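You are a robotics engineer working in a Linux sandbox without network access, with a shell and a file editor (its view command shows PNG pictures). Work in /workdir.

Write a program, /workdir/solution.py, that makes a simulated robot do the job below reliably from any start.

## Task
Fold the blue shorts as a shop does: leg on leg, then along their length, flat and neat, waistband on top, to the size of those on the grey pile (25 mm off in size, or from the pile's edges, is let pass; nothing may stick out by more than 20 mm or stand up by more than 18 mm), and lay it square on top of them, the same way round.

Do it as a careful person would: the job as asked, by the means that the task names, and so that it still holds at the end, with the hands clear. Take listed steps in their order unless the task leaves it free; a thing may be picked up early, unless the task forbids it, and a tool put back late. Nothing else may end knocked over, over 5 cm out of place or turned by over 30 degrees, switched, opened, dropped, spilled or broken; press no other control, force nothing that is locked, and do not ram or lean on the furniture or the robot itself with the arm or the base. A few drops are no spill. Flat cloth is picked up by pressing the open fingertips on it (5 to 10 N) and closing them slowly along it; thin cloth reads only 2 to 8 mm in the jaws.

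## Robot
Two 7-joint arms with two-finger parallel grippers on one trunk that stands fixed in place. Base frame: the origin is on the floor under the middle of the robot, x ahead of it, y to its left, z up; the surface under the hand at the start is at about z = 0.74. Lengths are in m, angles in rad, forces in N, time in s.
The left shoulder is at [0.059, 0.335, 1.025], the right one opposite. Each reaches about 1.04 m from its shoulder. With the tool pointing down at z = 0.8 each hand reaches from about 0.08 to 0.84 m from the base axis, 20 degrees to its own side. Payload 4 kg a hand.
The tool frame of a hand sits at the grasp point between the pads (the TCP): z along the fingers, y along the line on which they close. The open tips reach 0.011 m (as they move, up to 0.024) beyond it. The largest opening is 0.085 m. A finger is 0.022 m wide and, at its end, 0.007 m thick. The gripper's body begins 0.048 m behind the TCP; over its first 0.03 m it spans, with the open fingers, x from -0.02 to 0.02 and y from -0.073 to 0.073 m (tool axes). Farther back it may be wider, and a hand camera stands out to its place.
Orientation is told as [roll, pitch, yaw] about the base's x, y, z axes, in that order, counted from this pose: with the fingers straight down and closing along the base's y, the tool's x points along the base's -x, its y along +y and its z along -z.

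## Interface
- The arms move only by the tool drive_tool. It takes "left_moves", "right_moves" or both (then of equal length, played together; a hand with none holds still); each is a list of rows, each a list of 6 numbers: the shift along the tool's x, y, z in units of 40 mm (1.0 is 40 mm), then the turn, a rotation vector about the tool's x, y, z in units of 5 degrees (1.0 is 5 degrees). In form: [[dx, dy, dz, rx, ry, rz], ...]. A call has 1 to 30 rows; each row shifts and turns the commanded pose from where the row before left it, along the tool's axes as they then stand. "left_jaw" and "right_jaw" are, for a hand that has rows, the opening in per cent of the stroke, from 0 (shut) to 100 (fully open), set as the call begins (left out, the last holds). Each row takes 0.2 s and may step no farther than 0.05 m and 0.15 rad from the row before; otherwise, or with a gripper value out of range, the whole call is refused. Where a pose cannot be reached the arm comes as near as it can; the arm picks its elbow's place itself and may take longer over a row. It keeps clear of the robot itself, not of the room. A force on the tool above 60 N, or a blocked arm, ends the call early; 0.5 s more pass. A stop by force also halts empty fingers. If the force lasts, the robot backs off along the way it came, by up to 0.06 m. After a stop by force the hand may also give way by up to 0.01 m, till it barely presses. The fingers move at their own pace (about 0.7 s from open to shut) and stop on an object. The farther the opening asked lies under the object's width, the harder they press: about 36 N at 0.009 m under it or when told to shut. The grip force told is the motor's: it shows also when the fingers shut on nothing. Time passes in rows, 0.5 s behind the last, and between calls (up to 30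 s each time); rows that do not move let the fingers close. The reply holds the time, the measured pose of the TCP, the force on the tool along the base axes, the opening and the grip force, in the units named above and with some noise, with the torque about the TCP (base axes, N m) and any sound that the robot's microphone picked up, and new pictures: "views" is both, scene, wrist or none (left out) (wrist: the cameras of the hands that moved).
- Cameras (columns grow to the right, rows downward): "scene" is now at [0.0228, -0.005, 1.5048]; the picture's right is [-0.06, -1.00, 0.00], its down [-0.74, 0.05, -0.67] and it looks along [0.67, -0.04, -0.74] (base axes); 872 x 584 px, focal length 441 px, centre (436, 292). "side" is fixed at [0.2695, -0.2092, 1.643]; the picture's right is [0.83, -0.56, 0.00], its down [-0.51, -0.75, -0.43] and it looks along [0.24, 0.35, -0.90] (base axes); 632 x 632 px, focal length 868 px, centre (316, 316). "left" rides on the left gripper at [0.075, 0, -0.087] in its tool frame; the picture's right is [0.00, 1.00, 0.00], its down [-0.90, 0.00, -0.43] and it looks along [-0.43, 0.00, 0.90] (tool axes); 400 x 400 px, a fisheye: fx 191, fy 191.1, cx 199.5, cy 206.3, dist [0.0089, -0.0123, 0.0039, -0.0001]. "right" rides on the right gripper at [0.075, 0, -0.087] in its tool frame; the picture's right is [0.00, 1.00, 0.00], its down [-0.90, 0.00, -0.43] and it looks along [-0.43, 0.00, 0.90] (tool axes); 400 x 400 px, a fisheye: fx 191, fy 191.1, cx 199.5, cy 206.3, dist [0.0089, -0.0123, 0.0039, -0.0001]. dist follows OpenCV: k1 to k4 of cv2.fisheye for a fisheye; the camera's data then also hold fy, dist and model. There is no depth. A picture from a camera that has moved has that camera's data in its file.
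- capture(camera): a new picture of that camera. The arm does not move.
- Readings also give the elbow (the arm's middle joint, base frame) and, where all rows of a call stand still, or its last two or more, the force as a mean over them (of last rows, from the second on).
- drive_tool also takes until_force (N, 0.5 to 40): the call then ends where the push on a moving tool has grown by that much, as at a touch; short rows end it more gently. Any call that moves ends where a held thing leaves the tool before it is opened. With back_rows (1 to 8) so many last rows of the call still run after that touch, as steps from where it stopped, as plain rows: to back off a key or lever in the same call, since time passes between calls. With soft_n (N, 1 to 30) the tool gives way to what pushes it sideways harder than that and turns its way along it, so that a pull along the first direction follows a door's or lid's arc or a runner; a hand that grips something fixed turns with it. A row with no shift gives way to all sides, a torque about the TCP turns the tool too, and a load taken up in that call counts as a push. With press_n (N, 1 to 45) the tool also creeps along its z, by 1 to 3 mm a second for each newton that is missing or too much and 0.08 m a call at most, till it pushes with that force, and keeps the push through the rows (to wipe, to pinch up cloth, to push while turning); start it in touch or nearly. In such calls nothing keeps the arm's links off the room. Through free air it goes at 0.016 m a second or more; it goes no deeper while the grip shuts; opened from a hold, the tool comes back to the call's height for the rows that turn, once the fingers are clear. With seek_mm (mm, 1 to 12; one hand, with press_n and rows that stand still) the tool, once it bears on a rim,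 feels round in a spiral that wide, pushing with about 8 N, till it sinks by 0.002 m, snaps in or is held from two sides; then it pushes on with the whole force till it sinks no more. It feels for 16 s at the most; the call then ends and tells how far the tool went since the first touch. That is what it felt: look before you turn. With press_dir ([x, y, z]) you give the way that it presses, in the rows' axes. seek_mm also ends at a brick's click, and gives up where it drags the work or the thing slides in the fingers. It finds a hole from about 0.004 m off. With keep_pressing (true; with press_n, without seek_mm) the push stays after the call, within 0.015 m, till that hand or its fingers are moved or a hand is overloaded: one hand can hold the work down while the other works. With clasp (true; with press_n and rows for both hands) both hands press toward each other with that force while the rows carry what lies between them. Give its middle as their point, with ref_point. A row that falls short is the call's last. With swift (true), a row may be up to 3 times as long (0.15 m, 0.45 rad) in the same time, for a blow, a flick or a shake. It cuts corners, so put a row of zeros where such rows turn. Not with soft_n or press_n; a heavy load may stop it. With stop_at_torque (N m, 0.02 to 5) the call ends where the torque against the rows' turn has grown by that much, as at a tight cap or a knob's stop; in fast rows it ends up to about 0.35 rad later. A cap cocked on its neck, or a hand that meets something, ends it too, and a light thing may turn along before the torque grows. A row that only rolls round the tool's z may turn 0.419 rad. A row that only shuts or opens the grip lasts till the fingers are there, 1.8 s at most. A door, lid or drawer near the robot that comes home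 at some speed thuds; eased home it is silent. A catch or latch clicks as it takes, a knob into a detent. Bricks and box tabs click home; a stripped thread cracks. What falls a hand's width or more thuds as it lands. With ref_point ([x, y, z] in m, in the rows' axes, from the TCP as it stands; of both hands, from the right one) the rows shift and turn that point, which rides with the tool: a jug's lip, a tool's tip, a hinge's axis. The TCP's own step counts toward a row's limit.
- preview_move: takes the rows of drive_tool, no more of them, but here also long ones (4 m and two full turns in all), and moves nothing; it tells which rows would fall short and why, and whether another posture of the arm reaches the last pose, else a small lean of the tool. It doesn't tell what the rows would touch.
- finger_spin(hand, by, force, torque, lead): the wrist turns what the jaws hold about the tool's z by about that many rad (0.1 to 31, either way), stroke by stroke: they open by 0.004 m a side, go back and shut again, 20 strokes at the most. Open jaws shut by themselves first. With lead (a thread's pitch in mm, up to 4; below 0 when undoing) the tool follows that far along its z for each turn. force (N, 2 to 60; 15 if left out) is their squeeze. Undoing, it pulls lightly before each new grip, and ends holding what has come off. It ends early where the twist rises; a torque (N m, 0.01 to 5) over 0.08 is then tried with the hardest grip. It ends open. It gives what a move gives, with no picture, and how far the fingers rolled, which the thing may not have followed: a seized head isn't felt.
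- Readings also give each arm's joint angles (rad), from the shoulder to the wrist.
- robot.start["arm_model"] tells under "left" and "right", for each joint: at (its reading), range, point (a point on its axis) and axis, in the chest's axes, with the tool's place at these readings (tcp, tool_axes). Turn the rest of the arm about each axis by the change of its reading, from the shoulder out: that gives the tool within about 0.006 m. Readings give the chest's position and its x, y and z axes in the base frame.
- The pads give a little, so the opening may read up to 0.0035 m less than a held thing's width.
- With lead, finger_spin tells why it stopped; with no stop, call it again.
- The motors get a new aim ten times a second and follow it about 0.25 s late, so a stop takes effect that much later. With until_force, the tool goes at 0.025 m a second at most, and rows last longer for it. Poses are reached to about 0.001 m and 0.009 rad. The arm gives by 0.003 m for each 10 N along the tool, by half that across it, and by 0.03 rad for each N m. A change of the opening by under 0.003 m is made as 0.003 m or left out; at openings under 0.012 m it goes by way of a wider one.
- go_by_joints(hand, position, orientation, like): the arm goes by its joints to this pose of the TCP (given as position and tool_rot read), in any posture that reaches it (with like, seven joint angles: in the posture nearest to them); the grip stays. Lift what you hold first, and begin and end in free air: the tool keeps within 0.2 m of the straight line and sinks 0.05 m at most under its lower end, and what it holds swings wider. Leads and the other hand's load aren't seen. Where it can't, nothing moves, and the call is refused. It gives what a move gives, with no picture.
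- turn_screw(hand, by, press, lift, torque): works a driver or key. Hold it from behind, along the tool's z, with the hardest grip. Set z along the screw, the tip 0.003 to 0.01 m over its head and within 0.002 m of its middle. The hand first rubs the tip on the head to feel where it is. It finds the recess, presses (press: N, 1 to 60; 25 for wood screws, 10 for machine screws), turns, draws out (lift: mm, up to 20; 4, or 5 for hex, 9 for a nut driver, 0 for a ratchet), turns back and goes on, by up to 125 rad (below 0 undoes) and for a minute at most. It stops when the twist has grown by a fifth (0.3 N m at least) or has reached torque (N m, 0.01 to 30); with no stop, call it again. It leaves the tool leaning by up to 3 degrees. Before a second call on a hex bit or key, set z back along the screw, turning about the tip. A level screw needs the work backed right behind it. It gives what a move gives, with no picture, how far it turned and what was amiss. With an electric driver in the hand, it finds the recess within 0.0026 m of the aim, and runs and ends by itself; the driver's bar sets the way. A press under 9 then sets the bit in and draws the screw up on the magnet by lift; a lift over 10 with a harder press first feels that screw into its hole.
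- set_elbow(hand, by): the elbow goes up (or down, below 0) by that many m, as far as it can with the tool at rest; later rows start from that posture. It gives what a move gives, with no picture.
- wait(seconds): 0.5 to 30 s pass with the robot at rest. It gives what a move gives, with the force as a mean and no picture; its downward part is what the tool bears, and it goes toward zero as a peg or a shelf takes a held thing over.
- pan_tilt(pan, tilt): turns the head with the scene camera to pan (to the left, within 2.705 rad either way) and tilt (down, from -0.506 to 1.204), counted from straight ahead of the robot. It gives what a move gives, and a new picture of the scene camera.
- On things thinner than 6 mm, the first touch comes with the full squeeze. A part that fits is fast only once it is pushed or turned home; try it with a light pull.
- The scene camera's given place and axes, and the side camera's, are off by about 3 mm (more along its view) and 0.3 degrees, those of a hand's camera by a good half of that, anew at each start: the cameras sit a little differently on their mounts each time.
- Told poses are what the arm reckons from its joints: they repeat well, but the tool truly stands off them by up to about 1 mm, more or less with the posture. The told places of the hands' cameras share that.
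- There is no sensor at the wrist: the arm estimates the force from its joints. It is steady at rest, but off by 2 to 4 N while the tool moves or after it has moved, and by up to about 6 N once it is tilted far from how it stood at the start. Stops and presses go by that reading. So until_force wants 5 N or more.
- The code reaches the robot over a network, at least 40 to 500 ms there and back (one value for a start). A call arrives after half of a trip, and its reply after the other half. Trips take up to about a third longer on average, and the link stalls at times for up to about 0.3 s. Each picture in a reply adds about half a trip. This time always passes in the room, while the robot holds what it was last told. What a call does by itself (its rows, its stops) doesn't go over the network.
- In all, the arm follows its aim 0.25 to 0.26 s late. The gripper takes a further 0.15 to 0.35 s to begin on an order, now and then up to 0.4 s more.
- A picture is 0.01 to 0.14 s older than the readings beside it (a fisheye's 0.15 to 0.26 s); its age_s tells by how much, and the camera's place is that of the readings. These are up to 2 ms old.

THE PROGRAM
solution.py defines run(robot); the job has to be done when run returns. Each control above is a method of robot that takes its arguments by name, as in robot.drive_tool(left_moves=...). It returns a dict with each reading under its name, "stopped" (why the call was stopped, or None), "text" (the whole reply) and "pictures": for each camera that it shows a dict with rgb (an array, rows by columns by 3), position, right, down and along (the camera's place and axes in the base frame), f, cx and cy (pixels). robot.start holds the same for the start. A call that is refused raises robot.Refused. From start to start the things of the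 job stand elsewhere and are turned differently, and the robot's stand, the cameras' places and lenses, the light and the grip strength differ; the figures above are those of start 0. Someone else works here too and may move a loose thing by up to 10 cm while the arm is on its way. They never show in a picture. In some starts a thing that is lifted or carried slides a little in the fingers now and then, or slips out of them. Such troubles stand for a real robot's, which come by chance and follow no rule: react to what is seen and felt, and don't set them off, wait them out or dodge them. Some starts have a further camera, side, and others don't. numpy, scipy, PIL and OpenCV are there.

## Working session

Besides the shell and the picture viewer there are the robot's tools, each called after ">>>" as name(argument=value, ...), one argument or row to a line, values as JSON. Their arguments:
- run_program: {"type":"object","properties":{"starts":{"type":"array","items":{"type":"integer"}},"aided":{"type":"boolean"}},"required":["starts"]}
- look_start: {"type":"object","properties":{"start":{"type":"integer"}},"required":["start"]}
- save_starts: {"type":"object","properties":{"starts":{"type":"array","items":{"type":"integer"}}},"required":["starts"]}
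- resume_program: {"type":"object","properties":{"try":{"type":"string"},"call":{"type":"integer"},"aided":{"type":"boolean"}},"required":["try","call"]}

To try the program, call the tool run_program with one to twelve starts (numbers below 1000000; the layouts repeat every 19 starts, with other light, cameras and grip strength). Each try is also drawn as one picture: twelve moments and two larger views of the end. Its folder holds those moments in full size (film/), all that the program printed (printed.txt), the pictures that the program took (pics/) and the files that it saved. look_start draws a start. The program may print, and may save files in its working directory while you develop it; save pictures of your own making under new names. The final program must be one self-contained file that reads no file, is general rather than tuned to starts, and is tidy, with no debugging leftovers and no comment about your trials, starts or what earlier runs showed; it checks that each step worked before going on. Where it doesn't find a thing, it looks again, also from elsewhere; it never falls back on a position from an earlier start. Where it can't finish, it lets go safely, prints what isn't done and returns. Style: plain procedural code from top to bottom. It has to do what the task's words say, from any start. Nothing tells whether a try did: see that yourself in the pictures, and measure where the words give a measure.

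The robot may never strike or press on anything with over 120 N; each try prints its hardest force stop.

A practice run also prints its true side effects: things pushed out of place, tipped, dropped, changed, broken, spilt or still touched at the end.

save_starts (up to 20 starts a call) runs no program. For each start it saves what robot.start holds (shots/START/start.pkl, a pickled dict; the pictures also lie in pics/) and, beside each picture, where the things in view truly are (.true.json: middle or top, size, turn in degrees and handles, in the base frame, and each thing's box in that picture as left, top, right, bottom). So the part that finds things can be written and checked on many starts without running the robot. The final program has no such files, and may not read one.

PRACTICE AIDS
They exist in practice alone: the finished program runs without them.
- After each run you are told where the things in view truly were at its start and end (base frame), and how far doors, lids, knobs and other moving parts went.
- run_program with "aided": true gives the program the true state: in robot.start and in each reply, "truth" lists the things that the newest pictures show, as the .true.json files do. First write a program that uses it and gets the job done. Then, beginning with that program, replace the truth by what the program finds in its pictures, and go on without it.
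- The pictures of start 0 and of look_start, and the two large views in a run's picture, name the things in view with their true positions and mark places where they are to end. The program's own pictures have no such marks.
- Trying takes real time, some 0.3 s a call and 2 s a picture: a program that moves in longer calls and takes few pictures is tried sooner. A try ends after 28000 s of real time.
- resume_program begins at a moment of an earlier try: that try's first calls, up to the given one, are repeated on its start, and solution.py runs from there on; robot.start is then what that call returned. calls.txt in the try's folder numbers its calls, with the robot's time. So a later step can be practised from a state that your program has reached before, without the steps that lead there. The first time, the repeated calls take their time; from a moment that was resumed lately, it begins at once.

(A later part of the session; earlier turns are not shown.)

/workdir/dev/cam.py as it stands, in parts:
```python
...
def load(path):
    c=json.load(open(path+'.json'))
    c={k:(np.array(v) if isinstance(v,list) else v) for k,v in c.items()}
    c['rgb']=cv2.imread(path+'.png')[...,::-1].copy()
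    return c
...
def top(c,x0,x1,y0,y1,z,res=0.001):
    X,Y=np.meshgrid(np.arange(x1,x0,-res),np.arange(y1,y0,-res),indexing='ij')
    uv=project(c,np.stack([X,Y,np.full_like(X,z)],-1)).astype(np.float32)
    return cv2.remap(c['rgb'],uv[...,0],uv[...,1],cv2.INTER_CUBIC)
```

```bash
cd /workdir; cat dev/lib2.py dev/e4.py; cat dev/ends.py dev/cam.py
```

```text
def find_table(c, heap):
    g = np.log(cv2.GaussianBlur(c['rgb'].astype(np.float32).mean(2), (0, 0), 1.2) + 8)
    edge = np.hypot(cv2.Sobel(g, cv2.CV_32F, 1, 0), cv2.Sobel(g, cv2.CV_32F, 0, 1)) / 8
    uv = project(c, np.stack([GX, GY, np.full_like(GX, ZT)], -1)).astype(np.float32)
    look = lambda a, b: cv2.remap(a, uv[..., 0], uv[..., 1], cv2.INTER_LINEAR, borderValue=b)
    E, G = look(edge, 1.), look(g, 0.)
    ring = abs(np.hypot(GX - heap[0], GY - heap[1]) - 0.2) < 0.04
    level = np.percentile(G[ring], 70)
    m = cv2.morphologyEx(((E < 0.018) & (G > level - 0.55)).astype(np.uint8), cv2.MORPH_OPEN, np.ones((7, 7), np.uint8))
    n, lab = cv2.connectedComponents(m, connectivity=4)
    m = lab == 1 + np.argmax(np.bincount(lab[ring], minlength=n)[1:])
    s = cv2.GaussianBlur(m.astype(np.float32), (0, 0), 3)
    N = -np.stack([cv2.Sobel(s, cv2.CV_32F, 0, 1), cv2.Sobel(s, cv2.CV_32F, 1, 0)], -1)
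    rim = m & ~cv2.erode(m.astype(np.uint8), np.ones((3, 3), np.uint8)).astype(bool)
    P, N = np.stack([GX[rim], GY[rim]], -1), N[rim] / (np.linalg.norm(N[rim], axis=1, keepdims=True) + 1e-9)
    def line(n, least):
        d = (P - heap)[N @ n > 0.9] @ n
        hist, at = np.histogram(d, np.arange(-1.2, -least, 0.004))
        hist = np.convolve(hist, [1, 2, 1], 'same')
        return hist.max(), at[hist.argmax()] + 0.002 + heap @ n
    a = max(np.radians(np.arange(-70, 70, 0.5)), key=lambda a: line(heading(a), 0.1)[0])
    return a, line(heading(a), 0.1)[1], -line(heading(a - np.pi / 2), 0.25)[1], m

W = {}
def spot(u, v, z=None):
    p = u * heading(W['a']) + v * heading(W['a'] + np.pi / 2)
    return p if z is None else np.array([*p, z])

def uv(p):
    p = np.asarray(p)[..., :2]
    return np.stack([p @ heading(W['a']), p @ heading(W['a'] + np.pi / 2)], -1)

def airy(h, p, yaw, lean=(0., 0.)):
    out = unit(np.array(p[:2]) - SHOULDER[h][:2])
    for t in sorted(np.arange(-0.9, 1.75, 0.03), key=abs):
        q = np.array([*p, *(t * out + lean), yaw])
        if 0.28 < wrist_gap(h, q) < 0.69 and wrist_bend(h, q) < 1.85: return q
    say('NO AIR POSE', h, np.array(p))
    return np.array([*p, *(1.2 * out), yaw])

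def rough_pile(c, table):
    inside = (uv(np.stack([GX, GY], -1))[..., 0] > W['near'] + 0.01) & (uv(np.stack([GX, GY], -1))[..., 0] < W['near'] + 0.6)
    im = top(c, ZT + 0.02)
    g = im.astype(np.float32).mean(2)
    m = inside & ~table & (g < 0.72 * np.median(g[table])) & (g > 0.2 * np.median(g[table])) & ~blue(im) & (uv(np.stack([GX, GY], -1))[..., 1] < W['left'] - 0.3)
    m = cv2.morphologyEx(m.astype(np.uint8), cv2.MORPH_OPEN, np.ones((35, 35), np.uint8))
    n, lab, st, _ = cv2.connectedComponentsWithStats(m)
    k = 1 + np.argmin(abs(st[1:, 4] * RES ** 2 - 0.07))
    return np.stack([GX[lab == k], GY[lab == k]], -1)

def hang_length(c, h):
    m = blue(c['rgb']).astype(np.uint8)
    n, lab, st, _ = cv2.connectedComponentsWithStats(m)
    p = CMD[h][:3]
    zs = np.arange(p[2], ZT - 0.1, -0.005)
    line = project(c, np.stack([np.full_like(zs, p[0]), np.full_like(zs, p[1]), zs], -1))
    dist = lambda k: np.min(np.linalg.norm(np.argwhere(lab == k)[::10, None, ::-1] - line[None], axis=2))
    ks = [k for k in range(1, n) if st[k, 4] > 200 and dist(k) < 25]
    if not ks: return 0.
    pix = np.argwhere(np.isin(lab, ks))[:, ::-1]
    ray = c['along'] + np.outer((pix[:, 0] - c['cx']) / c['f'], c['right']) + np.outer((pix[:, 1] - c['cy']) / c['f'], c['down'])
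    r = np.linalg.norm(p[:2] - c['position'][:2])
    z = c['position'][2] + ray[:, 2] * r / np.linalg.norm(ray[:, :2], axis=1)
    return p[2] - np.percentile(z, 0.2)
OTHER = {'left': 'right', 'right': 'left'}
def park(h):
    return airy(h, spot(0.40, W.get('mid', 0) + SIDE[h] * 0.58, 1.05) if 'a' in W else [0.4, SIDE[h] * 0.62, 1.05], 0.)

def reach_yaw(h, xy, want):
    out = np.arctan2(*(np.array(xy) - SHOULDER[h][:2])[::-1])
    want = out + (want - out + np.pi / 2) % np.pi - np.pi / 2
    for s in np.linspace(0, 1, 11):
        yaw = want + (out - want) * s
        for t in np.arange(0, 0.86, 0.05):
            q = np.array([*xy, ZT + 0.02, *(t * heading(yaw)), yaw])
            if 0.27 < wrist_gap(h, q) < 0.69: return yaw
    return out

def pinch(robot, jobs, w=0.06, z=0.005, force=7):
    q = {h: at_tips(h, xy, ZT + z, reach_yaw(h, xy, yaw), w) for h, (xy, yaw) in jobs.items()}
    move(robot, {h: [up(q[h], 0.07), q[h]] for h in q}, **{h + '_jaw': min(100, w / 0.00085) for h in q})
    still = lambda n: {h: [CMD[h]] * n for h in q}
    send(robot, still(2), press_n=force)
    r = send(robot, still(1), press_n=force, **{h + '_jaw': 0 for h in q})
    return all(r[h + '_gripper_width'] > 0.001 for h in q)

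def trail(robot, h, yaw):
    o = OTHER[h]
    u = W['near'] + 0.2
    p0 = CMD[h][:3]
    lim = lambda v: SIDE[h] * max(SIDE[h] * v, 0.335 - np.sqrt(0.80 ** 2 - (u - 0.06) ** 2))
    hi = spot(u, lim(W['mid'] - SIDE[h] * 0.2), 1.45 if W.get('long') else 1.35)
    ss = np.linspace(0.15, 1, 7)
    a = [CMD[h]] + [airy(h, p0 + (hi - p0) * [s * s, s * s, s], CMD[h][5]) for s in ss]
    side = airy(o, spot(u - 0.03, W['mid'] - SIDE[h] * 0.55, 0.98), yaw)
    b = [up(CMD[o], 0.05)] + [CMD[o] + (side - CMD[o]) * [s, s, min(1, 3 * s), s, s, s] for s in ss]
    r = move(robot, {h: a, o: b}, hold=1, views='scene', **{o + '_jaw': 70}); truth(r)
    L = float(np.clip(hang_length(r['pictures']['scene'], h) - (0.05 if W.get('long') else 0.12), 0.3, 0.6))
    say('hangs', L)
    v0 = lim(W['mid'] - SIDE[h] * (L / 2 + 0.03))
    v1 = max(SIDE[h] * v0 + L + 0.03, SIDE[h] * W['mid'] + L / 2) * SIDE[h]
    ss = np.linspace(0, 1, 9)
    a = [airy(h, spot(u, v0 + (v1 - v0) * s, ZT + 0.09 + (L - 0.04) * (1 - s) ** 1.3), CMD[h][5]) for s in ss]
    over = airy(o, spot(u - 0.02, v1 - SIDE[h] * (L + 0.02), 0.98), yaw)
    b = [side + (over - side) * s for s in ss]
    r = move(robot, {h: a, o: b}, views='wrist'); truth(r)
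    P = cloth(r['pictures'][o], ZT + 0.008)
    d = (CMD[h][:2] - P) @ heading(W['a'] + SIDE[h] * np.pi / 2)
    d = np.linalg.norm(P - CMD[h][:2], axis=1) * (d > 0)
    far = P[d > d.max() - 0.004].mean(0)
    near = P[np.linalg.norm(P - far, axis=1) < 0.06].mean(0)
    say('tip', far, d.max())
    W['long'] = True
    return far, unit(near - far), d.max()

def seq(ps):
    return {h: [p[h] for p in ps] for h in HANDS}

def lay(robot, L, depth, slant=0., lean=0.6):
    n = W['near']
    d0 = CMD['left'][:3] - CMD['right'][:3]
    a0, L0, m0 = np.arctan2(*uv(d0)[::-1]) - np.pi / 2, np.linalg.norm(d0), uv(CMD['left'] + CMD['right']) / 2
    yaw0 = {h: CMD[h][5] for h in HANDS}
    def pair(m, z, a, L, lean=0.):
        out = {}
        for h in HANDS:
            p = spot(*(m + SIDE[h] * L / 2 * heading(a + np.pi / 2)), z)
            out[h] = airy(h, p, yaw0[h] + a - a0, lean * heading(W['a']) * np.clip((np.linalg.norm(p[:2] - SHOULDER[h][:2]) - 0.1) / 0.3, 0, 1))
        return out
    u0, u1 = min(0.9, n + depth + 0.08), max(n + 0.06, 0.3) + abs(np.sin(slant)) * L / 2
    top_z = ZT + depth + 0.04
    m1 = np.array([u0, W['mid']])
    ps = [pair(m0 + (m1 - m0) * s ** 2, ZT + 0.03 + (top_z - ZT - 0.03) * min(1, 1.3 * s), a0 + (slant - a0) * s ** 1.5, L0 + (L - L0) * min(1, 2 * s), lean * s) for s in np.linspace(0.1, 1, 10)]
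    r = move(robot, seq(ps), hold=2, views='scene'); truth(r)
    ps = [pair(np.array([u0 + (u1 - u0) * s, W['mid']]), ZT + 0.035 + (depth - 0.04) * (1 - s) ** 1.5, slant, L, lean) for s in np.linspace(0, 1, 10)]
    r = move(robot, seq(ps))
    return let_go(robot)

def let_go(robot, hands=HANDS):
    send(robot, {h: [CMD[h]] for h in hands}, **{h + '_jaw': 50 for h in hands})
    back = lambda h: CMD[h] + np.array([*(-0.04 * frame(CMD[h])[:2, 2]), 0.07, 0, 0, 0])
    r = move(robot, {h: [back(h), park(h)] for h in hands}, views='scene'); truth(r)
    return r

def inset(P, c, d=0.022):
    c = np.array(c[:2])
    return c + unit(P[np.linalg.norm(P - c, axis=1) < 0.07].mean(0) - c) * d

def angle(v):
    return np.arctan2(v[1], v[0])

def run(robot):
    begin(robot)
    var = {441: 0, 353: 1, 361: 2, 387: 3, 393: 0, 414: 1, 436: 2, 351: 3, 429: 0, 339: 1, 357: 2, 346: 3}.get(int(round(robot.start['pictures']['scene']['f'])), 0)
    r = move(robot, {h: park(h) for h in HANDS})
    r = note(robot.pan_tilt(pan=0., tilt=0.85))
    c = r['pictures']['scene']
    m = cloth(c, ZT + 0.03).mean(0)
    W['a'], W['near'], W['left'], table = find_table(c, m)
    try: W['pile'] = uv(rough_pile(c, table))[:, 1].max()
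    except Exception: W['pile'] = W['left'] - 0.8
    W['pile'] = np.clip(W['pile'], W['left'] - 0.9, W['left'] - 0.78)
    W['mid'] = min((W['pile'] + W['left']) / 2, max(0.05, W['pile'] + 0.33))
    say('heap', m, var, W)
    h = 'left' if m[1] > -0.25 else 'right'
    if not pinch(robot, {h: (m, 0.)}, 0.05, 0.06, 3): pinch(robot, {h: (m, 0.)}, 0.07, 0.04, 5)
    for i in range(3):
        o = OTHER[h]
        far, inw, L = trail(robot, h, 0.)
        if not pinch(robot, {o: (far + inw * 0.02, 0.)}, 0.05):
            say('MISSED'); return
        if i >= 1 and L > 0.55: break
        h = o
    r = lay(robot, np.linalg.norm(CMD['left'][:3] - CMD['right'][:3]), 0.45)
    for cycle in range(4):
        P = cloth(r['pictures']['scene'], ZT + 0.006)
        C = np.array(S['T']['own_corners'])[:, :2]
        hh = abs(uv(C)[0, 0] - uv(C)[1, 0]) < 0.15 and uv(C)[:2, 0].max() < uv(C)[2:, 0].min()
        seams = [(3, 0), (2, 1)]
        if hh and var < 2:
            pts, L, depth = [C[2], C[3]], 0.31, 0.56
        else:
            hull = cv2.convexHull((P * 1000).astype(np.int32))
            deep = [cv2.pointPolygonTest(hull, tuple(c * 1000), True) / 1000 for c in C]
            k = min(seams, key=lambda s: 10 * max(0.02, deep[s[0]], deep[s[1]]) + uv(C[list(s)])[:, 0].max() + 0.5 * abs(C[list(s)][:, 1].mean()) + 0.2 * (cycle == 0) * (uv(C[s[0]])[1] > uv(C[s[1]])[1]))
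            pts, L, depth = [C[k[0]], C[k[1]]], 0.42, 0.62
            side_on = abs(uv(C[k[0]] - C[k[1]])[0]) < 0.2
            if S['T']['lies_open'] > 0.88 and side_on and cycle: break
        pts = sorted(pts, key=lambda p: -uv(p)[1])
        say('cycle', cycle, hh, np.array(pts), L)
        along = angle(pts[0] - pts[1])
        if not pinch(robot, {h: (inset(P, p), along + np.pi / 2) for h, p in zip(HANDS, pts)}, 0.05):
            r = let_go(robot); continue
        r = lay(robot, L, depth)
        if S['T']['lies_open'] > 0.85:
            move(robot, {'left': airy('left', spot(W['near'] + 0.32, W['mid'], 1.1), 0.)}, views='wrist')
            r = move(robot, {'left': park('left')}, views='scene')
    else: return
    w, hm, w2, hm2 = C[k[0]], C[k[1]], C[5 - k[0]], C[1 - k[1]]
    hw = 'left' if uv(w)[1] > uv(hm)[1] else 'right'
    src = {hw: inset(P, w), OTHER[hw]: inset(P, hm)}
    dst = {hw: inset(P, w2), OTHER[hw]: inset(P, hm2)}
    n = unit(w2 - w)
    shift = n * min(0, 0.82 - hm2[0])
    say('fold', src, dst, shift)
    if not pinch(robot, {h: (src[h], angle(n) + (np.pi / 2 if var % 2 else 0)) for h in HANDS}, 0.05): return
    yaw = {h: CMD[h][5] for h in HANDS}
    def arc(s, k=1.):
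        out = {}
        for h in HANDS:
            mid, rad = (src[h] + dst[h]) / 2 + shift * k, (dst[h] - src[h]) / 2
            p = [*(mid - rad * np.cos(s)), ZT + 0.035 + 0.85 * np.linalg.norm(rad) * np.sin(s)]
            out[h] = airy(h, p, yaw[h], -0.5 * n * np.clip((s - 1.) / 1.5, 0, 1))
        return out
    r = move(robot, seq([arc(0.3, 0.2), arc(0.6, 0.7), arc(0.9)]), views='scene'); truth(r)
    r = move(robot, seq([arc(s) for s in np.linspace(1.1, np.pi, 10)]), views='both'); truth(r)
    r = let_go(robot)
    move(robot, {'left': airy('left', spot(0.6, W['mid'], 1.05), 0.)}, views='wrist')
import sys,glob,os; sys.path.insert(0,'dev')
from cam import *
run=sys.argv[1]; which=sys.argv[2] if len(sys.argv)>2 else 'scene'; idx=int(sys.argv[3]) if len(sys.argv)>3 else -1
only=sys.argv[4].split(',') if len(sys.argv)>4 else None
ims=[]
for d in sorted(glob.glob(f'runs/{run}_start*'),key=lambda s:int(s.split('start')[1])):
    if only and d.split('start')[1] not in only: continue
    fs=sorted(glob.glob(d+f'/pics/*_{which}.png'))
    c=load(fs[idx][:-4])
    im=top(c,0.2,0.95,-0.45,0.55,0.745,0.002)[...,::-1].copy()
    cv2.putText(im,d.split('start')[1]+' '+os.path.basename(fs[idx])[:3],(10,30),0,0.8,(0,0,255),2)
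    ims.append(im)
while len(ims)%4: ims.append(ims[0]*0)
cv2.imwrite('dev/v.png',np.vstack([np.hstack(ims[i:i+4]) for i in range(0,len(ims),4)]))
import numpy as np, cv2, json
def load(path):
    c=json.load(open(path+'.json'))
    c={k:(np.array(v) if isinstance(v,list) else v) for k,v in c.items()}
    c['rgb']=cv2.imread(path+'.png')[...,::-1].copy()
    return c
def project(c,P):
    d=np.asarray(P,float)-c['position']
    x,y,z=d@c['right'],d@c['down'],d@c['along']
    if c.get('model')=='fisheye':
        r=np.hypot(x,y)+1e-12; t=np.arctan2(r,z); k=c['dist']
        s=t*(1+k[0]*t**2+k[1]*t**4+k[2]*t**6+k[3]*t**8)/r
        return np.stack([c['cx']+c['f']*x*s,c['cy']+c['fy']*y*s],-1)
    z=np.maximum(z,1e-6)
    return np.stack([c['cx']+c['f']*x/z,c['cy']+c['f']*y/z],-1)
def top(c,x0,x1,y0,y1,z,res=0.001):
    X,Y=np.meshgrid(np.arange(x1,x0,-res),np.arange(y1,y0,-res),indexing='ij')
    uv=project(c,np.stack([X,Y,np.full_like(X,z)],-1)).astype(np.float32)
    return cv2.remap(c['rgb'],uv[...,0],uv[...,1],cv2.INTER_CUBIC)
```

```bash
cd /workdir; for s in 0 1 15 8 9 18; do echo "== $s"; grep -E "cycle|TRUTH|MISS|tip|hangs|NO " runs/005_start$s/log.txt | sed -E 's/.own_corners.: //; s/.(middle|size|top|turn_deg|handles)[^a-z]*//g' | cut -c1-230; done | head -150; ls runs/005_start0/pics | grep png
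```

```text
== 0
[6| 20.7| 194]    TRUTH {'centre': [0.482, -0.183, 1.142], z': 1.34, [[0.431, -0.166, 0.958], [0.417, -0.256, 1.052], [0.54, -0.237, 1.052], [0.503, -0.15, 0.97]], 'lies_open': 0.12, 'neck': [0.542, -0.114, 1.059]}
[6| 20.7| 194] hangs 0.303
[7| 25.2| 272]    TRUTH {'centre': [0.454, 0.038, 0.769], z': 0.831, [[0.442, 0.0, 0.741], [0.33, -0.028, 0.746], [0.47, -0.066, 0.788], [0.497, -0.043, 0.741]], 'lies_open': 0.25, 'neck': [0.558, -0.025, 0.754]}
[7| 25.2| 272] tip [0.42, -0.082] 0.287
[11| 36.2| 452]    TRUTH {'centre': [0.494, 0.269, 1.187], z': 1.456, [[0.418, 0.269, 1.104], [0.412, 0.234, 0.867], [0.536, 0.201, 1.102], [0.511, 0.231, 1.376]], 'lies_open': 0.11, 'neck': [0.567, 0.227, 1.274]}
[11| 36.2| 452] hangs 0.58
[12| 41.9| 522]    TRUTH {'centre': [0.471, -0.022, 0.759], z': 0.824, [[0.303, 0.012, 0.741], [0.423, 0.298, 0.741], [0.502, 0.014, 0.742], [0.486, -0.289, 0.743]], 'lies_open': 0.44, 'neck': [0.477, -0.119, 0.741]}
[12| 41.9| 522] tip [0.435, 0.298] 0.564
[16| 54.2| 653]    TRUTH {'centre': [0.818, -0.007, 1.104], z': 1.232, [[0.784, -0.186, 0.862], [0.809, 0.316, 1.197], [0.824, 0.031, 0.967], [0.81, -0.261, 1.155]], 'lies_open': 0.2, 'neck': [0.831, -0.125, 1.051]}
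[19| 65.4| 742]    TRUTH {'centre': [0.423, -0.002, 0.749], z': 0.785, [[0.632, -0.182, 0.757], [0.316, 0.338, 0.747], [0.585, 0.037, 0.754], [0.416, -0.267, 0.749]], 'lies_open': 0.52, 'neck': [0.509, -0.118, 0.751]}
[19| 65.4| 743] cycle 0 False [[0.316, 0.338], [0.585, 0.037]] 0.42
[23| 81.9| 919]    TRUTH {'centre': [0.925, -0.001, 1.175], z': 1.414, [[0.927, 0.082, 0.82], [0.939, 0.238, 1.399], [0.911, -0.162, 1.413], [0.936, -0.242, 1.056]], 'lies_open': 0.13, 'neck': [0.918, -0.197, 1.245]}
[26| 92.9|1001]    TRUTH {'centre': [0.514, 0.018, 0.747], z': 0.793, [[0.844, 0.145, 0.755], [0.352, 0.271, 0.752], [0.341, -0.143, 0.786], [0.614, -0.243, 0.759]], 'lies_open': 0.77, 'neck': [0.424, -0.199, 0.742]}
[26| 92.9|1001] cycle 1 False [[0.352, 0.271], [0.341, -0.143]] 0.42
[30|107.5|1134]    TRUTH {'centre': [0.921, 0.019, 1.223], z': 1.419, [[0.92, 0.1, 0.897], [0.913, 0.245, 1.374], [0.89, -0.151, 1.392], [0.833, -0.166, 1.123]], 'lies_open': 0.22, 'neck': [0.839, -0.153, 1.204]}
[33|119.3|1230]    TRUTH {'centre': [0.5, 0.027, 0.748], z': 0.785, [[0.696, 0.129, 0.741], [0.328, 0.26, 0.757], [0.315, -0.143, 0.778], [0.635, -0.22, 0.75]], 'lies_open': 0.7, 'neck': [0.461, -0.189, 0.742]}
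[33|119.3|1230] cycle 2 False [[0.328, 0.26], [0.315, -0.143]] 0.42
[37|132.2|1342]    TRUTH {'centre': [0.926, 0.01, 1.238], z': 1.42, [[0.915, 0.096, 0.907], [0.898, 0.252, 1.377], [0.888, -0.153, 1.371], [0.922, -0.211, 1.134]], 'lies_open': 0.18, 'neck': [0.911, -0.199, 1.294]}
[40|141.5|1423]    TRUTH {'centre': [0.497, 0.046, 0.748], z': 0.786, [[0.694, 0.134, 0.741], [0.317, 0.292, 0.758], [0.296, -0.089, 0.773], [0.615, -0.215, 0.756]], 'lies_open': 0.69, 'neck': [0.439, -0.171, 0.742]}
[40|141.5|1423] cycle 3 False [[0.317, 0.292], [0.296, -0.089]] 0.42
[44|155.3|1521]    TRUTH {'centre': [0.929, 0.024, 1.221], z': 1.423, [[0.917, 0.101, 0.892], [0.911, 0.235, 1.378], [0.895, -0.141, 1.368], [0.859, -0.183, 1.098]], 'lies_open': 0.2, 'neck': [0.881, -0.169, 1.24]}
[47|164.7|1582]    TRUTH {'centre': [0.517, 0.027, 0.747], z': 0.776, [[0.723, 0.151, 0.741], [0.322, 0.274, 0.755], [0.311, -0.154, 0.759], [0.662, -0.215, 0.754]], 'lies_open': 0.74, 'neck': [0.485, -0.193, 0.743]}
== 1
[6| 21.4| 188]    TRUTH {'centre': [0.483, -0.182, 1.139], z': 1.339, [[0.437, -0.163, 0.953], [0.423, -0.261, 1.054], [0.538, -0.237, 1.049], [0.508, -0.164, 0.965]], 'lies_open': 0.12, 'neck': [0.553, -0.112, 1.056]}
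[6| 21.4| 188] hangs 0.306
[7| 26.1| 241]    TRUTH {'centre': [0.444, 0.045, 0.765], z': 0.824, [[0.435, 0.003, 0.741], [0.316, -0.037, 0.75], [0.466, -0.065, 0.789], [0.488, -0.055, 0.741]], 'lies_open': 0.26, 'neck': [0.559, -0.031, 0.76]}
[7| 26.1| 241] tip [0.507, -0.088] 0.295
[11| 40.3| 459]    TRUTH {'centre': [0.491, 0.277, 1.207], z': 1.452, [[0.431, 0.26, 0.982], [0.497, 0.313, 0.965], [0.451, 0.272, 1.42], [0.502, 0.254, 1.402]], 'lies_open': 0.09, 'neck': [0.551, 0.236, 1.412]}
[11| 40.3| 459] hangs 0.44
[12| 44.8| 514]    TRUTH {'centre': [0.461, 0.042, 0.756], z': 0.822, [[0.336, 0.229, 0.742], [0.468, 0.294, 0.742], [0.433, -0.159, 0.812], [0.46, -0.187, 0.765]], 'lies_open': 0.43, 'neck': [0.527, -0.171, 0.774]}
[12| 44.8| 514] tip [0.476, 0.292] 0.464
[16| 55.9| 633]    TRUTH {'centre': [0.485, -0.205, 1.039], z': 1.444, [[0.518, -0.198, 0.752], [0.501, -0.157, 1.413], [0.394, -0.251, 1.004], [0.554, -0.23, 0.793]], 'lies_open': 0.13, 'neck': [0.515, -0.263, 0.923]}
[16| 55.9| 633] hangs 0.6
[17| 61.2| 686]    TRUTH {'centre': [0.469, -0.009, 0.756], z': 0.818, [[0.504, -0.095, 0.741], [0.472, 0.366, 0.777], [0.382, -0.07, 0.778], [0.549, -0.208, 0.741]], 'lies_open': 0.41, 'neck': [0.52, -0.142, 0.769]}
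[17| 61.2| 686] tip [0.547, -0.222] 0.58
[21| 72.1| 802]    TRUTH {'centre': [0.805, -0.021, 1.086], z': 1.247, [[0.753, -0.108, 0.779], [0.831, 0.341, 1.189], [0.756, -0.071, 1.025], [0.833, -0.242, 1.203]], 'lies_open': 0.24, 'neck': [0.801, -0.171, 1.145]}
[24| 83.4| 896]    TRUTH {'centre': [0.402, -0.023, 0.752], z': 0.793, [[0.697, -0.128, 0.757], [0.353, 0.327, 0.742], [0.408, -0.087, 0.743], [0.344, -0.248, 0.754]], 'lies_open': 0.58, 'neck': [0.336, -0.167, 0.741]}
[24| 83.4| 896] cycle 0 False [[0.697, -0.128], [0.344, -0.248]] 0.42
[28| 94.0| 970]    TRUTH {'centre': [0.475, -0.125, 0.855], z': 1.044, [[0.719, -0.071, 1.036], [0.389, 0.151, 0.742], [0.4, -0.279, 0.774], [0.418, -0.256, 1.019]], 'lies_open': 0.39, 'neck': [0.4, -0.267, 0.926]}
[32|111.2|1082]    TRUTH {'centre': [0.49, -0.025, 0.748], z': 0.79, [[0.333, 0.277, 0.765], [0.815, 0.049, 0.761], [0.543, -0.28, 0.755], [0.351, -0.153, 0.78]], 'lies_open': 0.7, 'neck': [0.406, -0.224, 0.748]}
[32|111.2|1082] cycle 1 False [[0.333, 0.277], [0.351, -0.153]] 0.42
[36|122.8|1171]    TRUTH {'centre': [0.481, 0.013, 0.767], z': 0.931, [[0.36, 0.26, 0.909], [0.811, 0.051, 0.764], [0.507, -0.242, 0.758], [0.338, -0.096, 0.781]], 'lies_open': 0.63, 'neck': [0.378, -0.171, 0.748]}
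[40|136.2|1272]    TRUTH {'centre': [0.663, 0.258, 0.755], z': 0.787, [[0.322, 0.271, 0.767], [0.932, 0.264, 0.762], [0.859, 0.33, 0.744], [0.69, 0.195, 0.763]], 'lies_open': 0.42, 'neck': [0.787, 0.289, 0.744]}
[40|136.2|1272] cycle 2 False [[0.322, 0.271], [0.69, 0.195]] 0.42
[44|151.6|1397]    TRUTH {'centre': [0.939, -0.068, 1.309], z': 1.43, [[0.964, 0.235, 1.359], [0.957, -0.204, 1.158], [0.988, -0.195, 1.189], [0.903, -0.144, 1.364]], 'lies_open': 0.25, 'neck': [0.951, -0.156, 1.225]}
[47|164.7|1488]    TRUTH {'centre': [0.393, -0.083, 0.757], z': 0.795, [[0.376, 0.259, 0.748], [0.498, -0.225, 0.742], [0.515, -0.223, 0.747], [0.311, -0.154, 0.754]], 'lies_open': 0.34, 'neck': [0.474, -0.196, 0.748]}
[47|164.7|1488] cycle 3 False [[0.376, 0.259], [0.311, -0.154]] 0.42
[51|179.2|1615]    TRUTH {'centre': [0.95, -0.066, 1.308], z': 1.423, [[0.915, 0.255, 1.402], [0.924, -0.197, 1.21], [0.946, -0.223, 1.245], [0.946, -0.084, 1.101]], 'lies_open': 0.17, 'neck': [0.962, -0.205, 1.227]}
[54|190.4|1690]    TRUTH {'centre': [0.438, -0.059, 0.754], z': 0.796, [[0.339, 0.269, 0.76], [0.504, -0.238, 0.741], [0.53, -0.215, 0.744], [0.645, -0.017, 0.751]], 'lies_open': 0.46, 'neck': [0.556, -0.174, 0.742]}
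== 15
[6| 21.3| 192]    TRUTH {'centre': [0.536, -0.177, 1.129], z': 1.339, [[0.543, -0.125, 0.95], [0.435, -0.164, 1.049], [0.518, -0.273, 1.031], [0.602, -0.156, 0.966]], 'lies_open': 0.13, 'neck': [0.612, -0.202, 1.029]}
[6| 21.3| 192] hangs 0.3
[7| 25.7| 240]    TRUTH {'centre': [0.505, 0.035, 0.766], z': 0.827, [[0.554, 0.008, 0.741], [0.422, 0.066, 0.741], [0.449, -0.076, 0.749], [0.594, -0.052, 0.741]], 'lies_open': 0.23, 'neck': [0.59, -0.093, 0.766]}
[7| 25.7| 240] tip [0.442, 0.091] 0.137
[11| 39.4| 435]    TRUTH {'centre': [0.553, 0.249, 1.166], z': 1.446, [[0.635, 0.241, 0.932], [0.483, 0.33, 1.262], [0.469, 0.271, 1.162], [0.59, 0.165, 0.976]], 'lies_open': 0.14, 'neck': [0.495, 0.21, 1.014]}
[11| 39.4| 435] hangs 0.425
[12| 44.4| 489]    TRUTH {'centre': [0.553, 0.074, 0.763], z': 0.815, [[0.646, 0.176, 0.741], [0.377, -0.069, 0.742], [0.463, 0.058, 0.741], [0.571, 0.126, 0.741]], 'lies_open': 0.34, 'neck': [0.487, 0.207, 0.741]}
[12| 44.4| 489] tip [0.605, 0.256] 0.429
[16| 54.9| 626]    TRUTH {'centre': [0.557, -0.191, 1.216], z': 1.454, [[0.519, -0.111, 1.368], [0.485, -0.271, 0.906], [0.512, -0.174, 1.036], [0.544, -0.165, 1.284]], 'lies_open': 0.13, 'neck': [0.451, -0.214, 1.185]}
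[16| 54.9| 626] hangs 0.352
[17| 59.7| 681]    TRUTH {'centre': [0.525, 0.028, 0.764], z': 0.829, [[0.536, 0.228, 0.741], [0.445, -0.249, 0.742], [0.497, -0.072, 0.742], [0.516, 0.14, 0.741]], 'lies_open': 0.37, 'neck': [0.405, 0.014, 0.744]}
[17| 59.7| 681] tip [0.593, -0.178] 0.413
[21| 68.5| 783]    TRUTH {'centre': [0.886, 0.056, 1.141], z': 1.243, [[0.885, 0.314, 1.153], [0.878, -0.163, 1.039], [0.902, -0.097, 1.044], [0.904, 0.24, 1.059]], 'lies_open': 0.21, 'neck': [0.858, 0.081, 1.008]}
[24| 82.5| 900]    TRUTH {'centre': [0.44, 0.06, 0.756], z': 0.799, [[0.46, 0.332, 0.751], [0.498, -0.188, 0.745], [0.558, -0.045, 0.741], [0.509, 0.251, 0.741]], 'lies_open': 0.39, 'neck': [0.476, 0.085, 0.741]}
[24| 82.5| 900] cycle 0 True [[0.509, 0.251], [0.558, -0.045]] 0.31
[28| 95.0|1009]    TRUTH {'centre': [0.923, 0.026, 1.19], z': 1.375, [[0.965, 0.264, 1.28], [0.887, -0.118, 0.905], [0.936, -0.104, 1.344], [1.002, 0.06, 1.127]], 'lies_open': 0.16, 'neck': [0.943, -0.068, 1.225]}
[31|106.8|1103]    TRUTH {'centre': [0.474, 0.026, 0.754], z': 0.805, [[0.416, 0.277, 0.754], [0.742, -0.14, 0.747], [0.418, -0.121, 0.759], [0.558, 0.102, 0.772]], 'lies_open': 0.48, 'neck': [0.5, -0.056, 0.751]}
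[31|106.8|1103] cycle 1 False [[0.416, 0.277], [0.558, 0.102]] 0.42
[35|123.9|1231]    TRUTH {'centre': [0.921, 0.034, 1.191], z': 1.413, [[0.914, 0.254, 1.404], [0.935, 0.139, 0.861], [0.916, -0.175, 1.049], [0.922, -0.165, 1.407]], 'lies_open': 0.16, 'neck': [0.938, -0.174, 1.212]}
[38|134.6|1304]    TRUTH {'centre': [0.551, 0.038, 0.751], z': 0.794, [[0.388, 0.278, 0.781], [0.821, 0.131, 0.742], [0.702, -0.157, 0.741], [0.403, -0.159, 0.776]], 'lies_open': 0.6, 'neck': [0.583, -0.17, 0.747]}
[38|134.6|1304] cycle 2 False [[0.388, 0.278], [0.403, -0.159]] 0.42
[42|149.1|1420]    TRUTH {'centre': [0.932, 0.014, 1.224], z': 1.413, [[0.891, 0.254, 1.402], [0.919, 0.087, 0.891], [0.967, -0.201, 1.145], [0.91, -0.153, 1.387]], 'lies_open': 0.2, 'neck': [0.966, -0.191, 1.257]}
[45|160.5|1488]    TRUTH {'centre': [0.543, 0.033, 0.751], z': 0.796, [[0.376, 0.268, 0.796], [0.751, 0.139, 0.742], [0.683, -0.181, 0.751], [0.387, -0.156, 0.771]], 'lies_open': 0.63, 'neck': [0.571, -0.177, 0.749]}
[45|160.5|1488] cycle 3 False [[0.376, 0.268], [0.387, -0.156]] 0.42
[49|175.8|1641]    TRUTH {'centre': [0.931, 0.006, 1.236], z': 1.413, [[0.888, 0.243, 1.401], [0.947, 0.074, 0.906], [0.944, -0.216, 1.154], [0.893, -0.153, 1.384]], 'lies_open': 0.16, 'neck': [0.941, -0.199, 1.266]}
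[52|188.8|1719]    TRUTH {'centre': [0.54, 0.03, 0.751], z': 0.801, [[0.381, 0.251, 0.801], [0.775, 0.144, 0.742], [0.667, -0.191, 0.759], [0.373, -0.154, 0.776]], 'lies_open': 0.64, 'neck': [0.553, -0.179, 0.749]}
== 8
[6| 23.5| 191]    TRUTH {'centre': [0.532, -0.12, 1.141], z': 1.34, [[0.513, -0.08, 0.939], [0.443, -0.159, 1.07], [0.541, -0.194, 1.061], [0.577, -0.124, 0.964]], 'lies_open': 0.12, 'neck': [0.628, -0.094, 1.061]}
[6| 23.5| 191] hangs 0.3
[7| 28.4| 249]    TRUTH {'centre': [0.51, 0.101, 0.764], z': 0.819, [[0.531, 0.063, 0.741], [0.393, 0.123, 0.741], [0.495, -0.001, 0.775], [0.575, -0.046, 0.741]], 'lies_open': 0.26, 'neck': [0.635, 0.017, 0.763]}
[7| 28.4| 249] tip [0.583, -0.062] 0.334
[11| 44.0| 462]    TRUTH {'centre': [0.54, 0.333, 1.152], z': 1.458, [[0.46, 0.363, 1.0], [0.51, 0.301, 0.822], [0.577, 0.411, 1.17], [0.534, 0.344, 1.427]], 'lies_open': 0.12, 'neck': [0.551, 0.368, 1.335]}
[11| 44.0| 462] hangs 0.586
[12| 48.9| 523]    TRUTH {'centre': [0.508, -0.039, 0.759], z': 0.831, [[0.45, 0.039, 0.742], [0.487, 0.239, 0.742], [0.632, -0.035, 0.757], [0.504, -0.298, 0.796]], 'lies_open': 0.43, 'neck': [0.591, -0.205, 0.749]}
[12| 48.9| 523] tip [0.536, 0.251] 0.551
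[16| 60.0| 644]    TRUTH {'centre': [0.866, 0.09, 1.098], z': 1.244, [[0.81, 0.045, 0.82], [0.838, 0.386, 1.181], [0.919, 0.019, 0.988], [0.865, -0.153, 1.205]], 'lies_open': 0.25, 'neck': [0.906, -0.088, 1.137]}
[19| 69.8| 732]    TRUTH {'centre': [0.469, 0.099, 0.748], z': 0.784, [[0.71, 0.06, 0.758], [0.353, 0.386, 0.751], [0.627, 0.052, 0.762], [0.386, -0.162, 0.748]], 'lies_open': 0.49, 'neck': [0.502, -0.079, 0.751]}
[19| 69.8| 732] cycle 0 False [[0.71, 0.06], [0.386, -0.162]] 0.42
[23| 84.8| 860]    TRUTH {'centre': [0.921, 0.045, 1.198], z': 1.424, [[0.917, 0.319, 1.41], [0.905, 0.079, 0.836], [0.876, 0.036, 1.166], [0.943, -0.094, 1.414]], 'lies_open': 0.14, 'neck': [0.888, -0.032, 1.332]}
[26| 99.1| 962]    TRUTH {'centre': [0.523, 0.041, 0.75], z': 0.807, [[0.39, 0.322, 0.774], [0.859, 0.051, 0.752], [0.558, 0.022, 0.741], [0.425, -0.085, 0.786]], 'lies_open': 0.59, 'neck': [0.384, -0.006, 0.744]}
[26| 99.1| 962] cycle 1 False [[0.39, 0.322], [0.425, -0.085]] 0.42
[30|113.2|1095]    TRUTH {'centre': [0.594, 0.368, 0.879], z': 1.22, [[0.561, 0.329, 1.206], [0.712, 0.207, 0.75], [0.462, 0.41, 0.756], [0.577, 0.341, 0.779]], 'lies_open': 0.21, 'neck': [0.54, 0.366, 0.764]}
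[33|119.8|1146]    TRUTH {'centre': [0.885, 0.299, 0.77], z': 0.846, [[0.849, 0.304, 0.834], [0.963, 0.257, 0.743], [0.991, 0.357, 0.742], [0.838, 0.295, 0.75]], 'lies_open': 0.21, 'neck': [0.878, 0.349, 0.741]}
[33|119.8|1146] cycle 2 False [[0.849, 0.304], [0.838, 0.295]] 0.42
[33|119.8|1146] NO POSE right [0.859, 0.301, 0.765]
[38|131.8|1161]    TRUTH {'centre': [0.885, 0.299, 0.77], z': 0.846, [[0.849, 0.304, 0.834], [0.963, 0.257, 0.743], [0.991, 0.357, 0.742], [0.838, 0.295, 0.75]], 'lies_open': 0.21, 'neck': [0.878, 0.349, 0.741]}
[38|131.8|1161] cycle 3 False [[0.849, 0.304], [0.838, 0.295]] 0.42
[38|131.8|1161] NO POSE right [0.859, 0.301, 0.765]
[43|147.6|1180]    TRUTH {'centre': [0.885, 0.299, 0.77], z': 0.846, [[0.849, 0.304, 0.834], [0.963, 0.257, 0.743], [0.991, 0.357, 0.742], [0.838, 0.295, 0.75]], 'lies_open': 0.21, 'neck': [0.878, 0.349, 0.741]}
== 9
[6| 22.6| 193]    TRUTH {'centre': [0.524, -0.005, 1.119], z': 1.332, [[0.518, 0.047, 0.918], [0.419, 0.006, 1.075], [0.515, -0.081, 1.027], [0.564, -0.012, 0.933]], 'lies_open': 0.12, 'neck': [0.626, -0.014, 1.027]}
[6| 22.6| 193] hangs 0.311
[7| 26.4| 249]    TRUTH {'centre': [0.495, 0.197, 0.764], z': 0.817, [[0.475, 0.116, 0.741], [0.356, 0.253, 0.743], [0.467, 0.074, 0.783], [0.543, 0.055, 0.741]], 'lies_open': 0.26, 'neck': [0.627, 0.102, 0.769]}
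[7| 26.4| 249] tip [0.559, 0.034] 0.343
[11| 36.6| 395]    TRUTH {'centre': [0.524, 0.359, 1.167], z': 1.46, [[0.503, 0.413, 0.993], [0.514, 0.301, 0.844], [0.486, 0.44, 1.208], [0.523, 0.349, 1.413]], 'lies_open': 0.09, 'neck': [0.512, 0.39, 1.368]}
[11| 36.6| 395] hangs 0.565
[12| 41.4| 455]    TRUTH {'centre': [0.503, -0.014, 0.769], z': 0.831, [[0.404, 0.126, 0.741], [0.572, 0.278, 0.745], [0.417, -0.014, 0.792], [0.5, -0.283, 0.793]], 'lies_open': 0.44, 'neck': [0.48, -0.186, 0.804]}
[12| 41.4| 455] tip [0.582, 0.282] 0.556
[16| 55.4| 647]    TRUTH {'centre': [0.858, 0.169, 1.085], z': 1.248, [[0.814, 0.066, 0.769], [0.858, 0.489, 1.198], [0.822, 0.134, 1.012], [0.871, -0.056, 1.197]], 'lies_open': 0.19, 'neck': [0.847, 0.013, 1.149]}
[19| 70.7| 799]    TRUTH {'centre': [0.466, 0.164, 0.749], z': 0.787, [[0.789, 0.066, 0.753], [0.384, 0.491, 0.741], [0.529, 0.132, 0.741], [0.361, -0.066, 0.779]], 'lies_open': 0.58, 'neck': [0.416, 0.002, 0.743]}
[19| 70.7| 799] cycle 0 False [[0.789, 0.066], [0.361, -0.066]] 0.42
== 18
[6| 22.5| 196]    TRUTH {'centre': [0.58, -0.157, 1.146], z': 1.339, [[0.515, -0.144, 0.952], [0.597, -0.253, 1.067], [0.643, -0.173, 1.06], [0.583, -0.115, 0.974]], 'lies_open': 0.12, 'neck': [0.603, -0.07, 1.075]}
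[6| 22.5| 196] hangs 0.32
[7| 27.2| 265]    TRUTH {'centre': [0.548, 0.078, 0.771], z': 0.825, [[0.496, -0.019, 0.741], [0.547, -0.05, 0.803], [0.619, -0.026, 0.755], [0.586, -0.047, 0.746]], 'lies_open': 0.19, 'neck': [0.605, 0.071, 0.753]}
[7| 27.2| 265] tip [0.505, -0.051] 0.277
[11| 39.0| 463]    TRUTH {'centre': [0.611, 0.288, 1.281], z': 1.457, [[0.578, 0.262, 1.417], [0.584, 0.296, 1.427], [0.656, 0.203, 1.08], [0.6, 0.209, 1.387]], 'lies_open': 0.11, 'neck': [0.675, 0.224, 1.253]}
[11| 39.0| 463] hangs 0.3
[12| 44.1| 533]    TRUTH {'centre': [0.582, 0.052, 0.765], z': 0.823, [[0.573, -0.122, 0.753], [0.557, -0.064, 0.788], [0.653, 0.161, 0.741], [0.625, -0.074, 0.741]], 'lies_open': 0.25, 'neck': [0.683, 0.067, 0.757]}
[12| 44.1| 533] tip [0.611, 0.191] 0.291
[16| 55.2| 691]    TRUTH {'centre': [0.595, -0.183, 1.25], z': 1.458, [[0.491, -0.158, 0.974], [0.649, -0.237, 1.231], [0.676, -0.153, 1.286], [0.616, -0.191, 1.075]], 'lies_open': 0.12, 'neck': [0.624, -0.14, 1.215]}
[16| 55.2| 692] hangs 0.48
[17| 60.7| 749]    TRUTH {'centre': [0.539, 0.157, 0.765], z': 0.84, [[0.455, 0.004, 0.741], [0.559, 0.057, 0.777], [0.616, 0.214, 0.742], [0.576, 0.002, 0.748]], 'lies_open': 0.25, 'neck': [0.615, 0.16, 0.742]}
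[17| 60.7| 749] tip [0.472, -0.009] 0.323
[21| 72.4| 890]    TRUTH {'centre': [0.928, 0.052, 1.14], z': 1.243, [[0.895, -0.152, 0.973], [0.964, -0.021, 1.182], [0.991, 0.184, 1.056], [0.948, -0.119, 1.161]], 'lies_open': 0.19, 'neck': [0.979, 0.033, 1.085]}
[24| 84.7|1004]    TRUTH {'centre': [0.511, 0.058, 0.755], z': 0.795, [[0.72, -0.07, 0.751], [0.508, -0.025, 0.762], [0.608, 0.202, 0.767], [0.55, -0.121, 0.753]], 'lies_open': 0.38, 'neck': [0.582, 0.05, 0.752]}
[24| 84.7|1004] cycle 0 False [[0.72, -0.07], [0.55, -0.121]] 0.42
[28|100.6|1126]    TRUTH {'centre': [0.927, -0.003, 1.158], z': 1.415, [[0.917, 0.268, 1.392], [0.987, 0.093, 0.798], [0.9, -0.241, 1.071], [0.916, -0.147, 1.412]], 'lies_open': 0.13, 'neck': [0.904, -0.2, 1.227]}
[31|115.5|1209]    TRUTH {'centre': [0.63, 0.003, 0.746], z': 0.788, [[0.441, 0.278, 0.756], [0.99, 0.101, 0.756], [0.699, -0.254, 0.746], [0.448, -0.155, 0.788]], 'lies_open': 0.8, 'neck': [0.551, -0.207, 0.747]}
[31|115.5|1209] cycle 1 False [[0.441, 0.278], [0.448, -0.155]] 0.42
[35|127.9|1306]    TRUTH {'centre': [0.926, 0.016, 1.158], z': 1.411, [[0.91, 0.26, 1.382], [0.968, 0.145, 0.81], [0.886, -0.216, 1.039], [0.897, -0.146, 1.385]], 'lies_open': 0.15, 'neck': [0.901, -0.188, 1.208]}
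[38|139.7|1391]    TRUTH {'centre': [0.625, 0.014, 0.748], z': 0.785, [[0.431, 0.279, 0.763], [0.956, 0.157, 0.753], [0.708, -0.238, 0.751], [0.396, -0.125, 0.77]], 'lies_open': 0.73, 'neck': [0.555, -0.188, 0.746]}
[38|139.7|1391] cycle 2 False [[0.431, 0.279], [0.396, -0.125]] 0.42
[42|155.4|1509]    TRUTH {'centre': [0.938, 0.009, 1.209], z': 1.415, [[0.905, 0.263, 1.375], [0.962, 0.137, 0.869], [0.913, -0.23, 1.115], [0.919, -0.147, 1.365]], 'lies_open': 0.16, 'neck': [0.928, -0.193, 1.283]}
[45|166.5|1589]    TRUTH {'centre': [0.64, 0.005, 0.749], z': 0.794, [[0.443, 0.279, 0.757], [0.94, 0.128, 0.742], [0.726, -0.241, 0.749], [0.417, -0.156, 0.745]], 'lies_open': 0.7, 'neck': [0.586, -0.201, 0.746]}
[45|166.5|1589] cycle 3 False [[0.443, 0.279], [0.417, -0.156]] 0.42
[49|179.2|1680]    TRUTH {'centre': [0.942, 0.011, 1.207], z': 1.412, [[0.905, 0.265, 1.375], [0.982, 0.14, 0.87], [0.904, -0.232, 1.118], [0.917, -0.155, 1.367]], 'lies_open': 0.17, 'neck': [0.927, -0.196, 1.285]}
[52|191.6|1741]    TRUTH {'centre': [0.627, 0.018, 0.749], z': 0.789, [[0.426, 0.283, 0.754], [0.929, 0.15, 0.742], [0.721, -0.227, 0.749], [0.417, -0.15, 0.745]], 'lies_open': 0.7, 'neck': [0.577, -0.188, 0.746]}
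000_left.png
000_right.png
000_scene.png
000_side.png
003_scene.png
009_scene.png
010_left.png
010_right.png
015_scene.png
016_left.png
016_right.png
022_scene.png
026_scene.png
032_scene.png
036_scene.png
041_scene.png
045_scene.png
050_scene.png
053_scene.png
058_scene.png
061_scene.png
```

View /workdir/start0/pics/000_side.png

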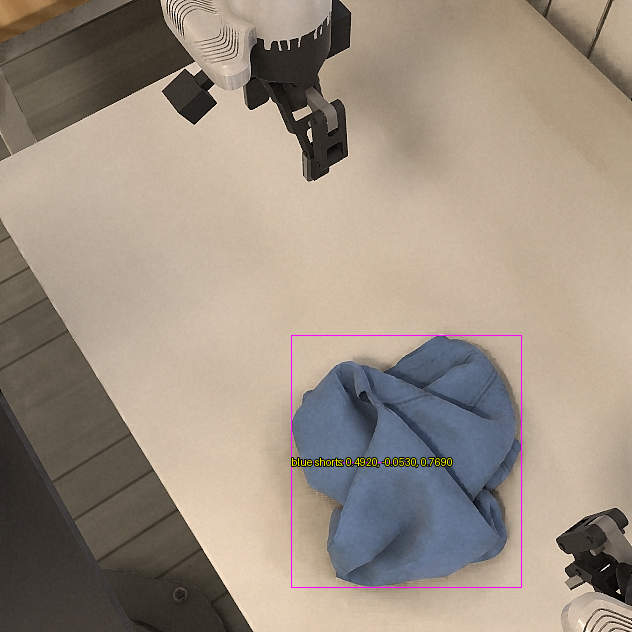

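```bash
cd /workdir; cat > dev/lays.py <<'EOF'
import sys,glob,os,re; sys.path.insert(0,'dev')
from cam import *
run=sys.argv[1]; starts=sys.argv[2].split(',')
rows=[]
for s in starts:
    d=f'runs/{run}_start{s}'
    fs=sorted(glob.glob(d+'/pics/*_scene.png'))
    ims=[]
    for f in fs[-9::2]:
        c=load(f[:-4])
        im=top(c,0.2,1.05,-0.42,0.5,0.745,0.0025)[...,::-1].copy()
        cv2.putText(im,s+' '+os.path.basename(f)[:3],(10,30),0,0.8,(0,0,255),2)
        ims.append(im)
    while len(ims)<5: ims.append(ims[0]*0)
    rows.append(np.hstack(ims))
cv2.imwrite('dev/v.png',np.vstack(rows))
EOF
python3 dev/lays.py 005 0,4,5,6,7,16
```

```text
(no output)
```

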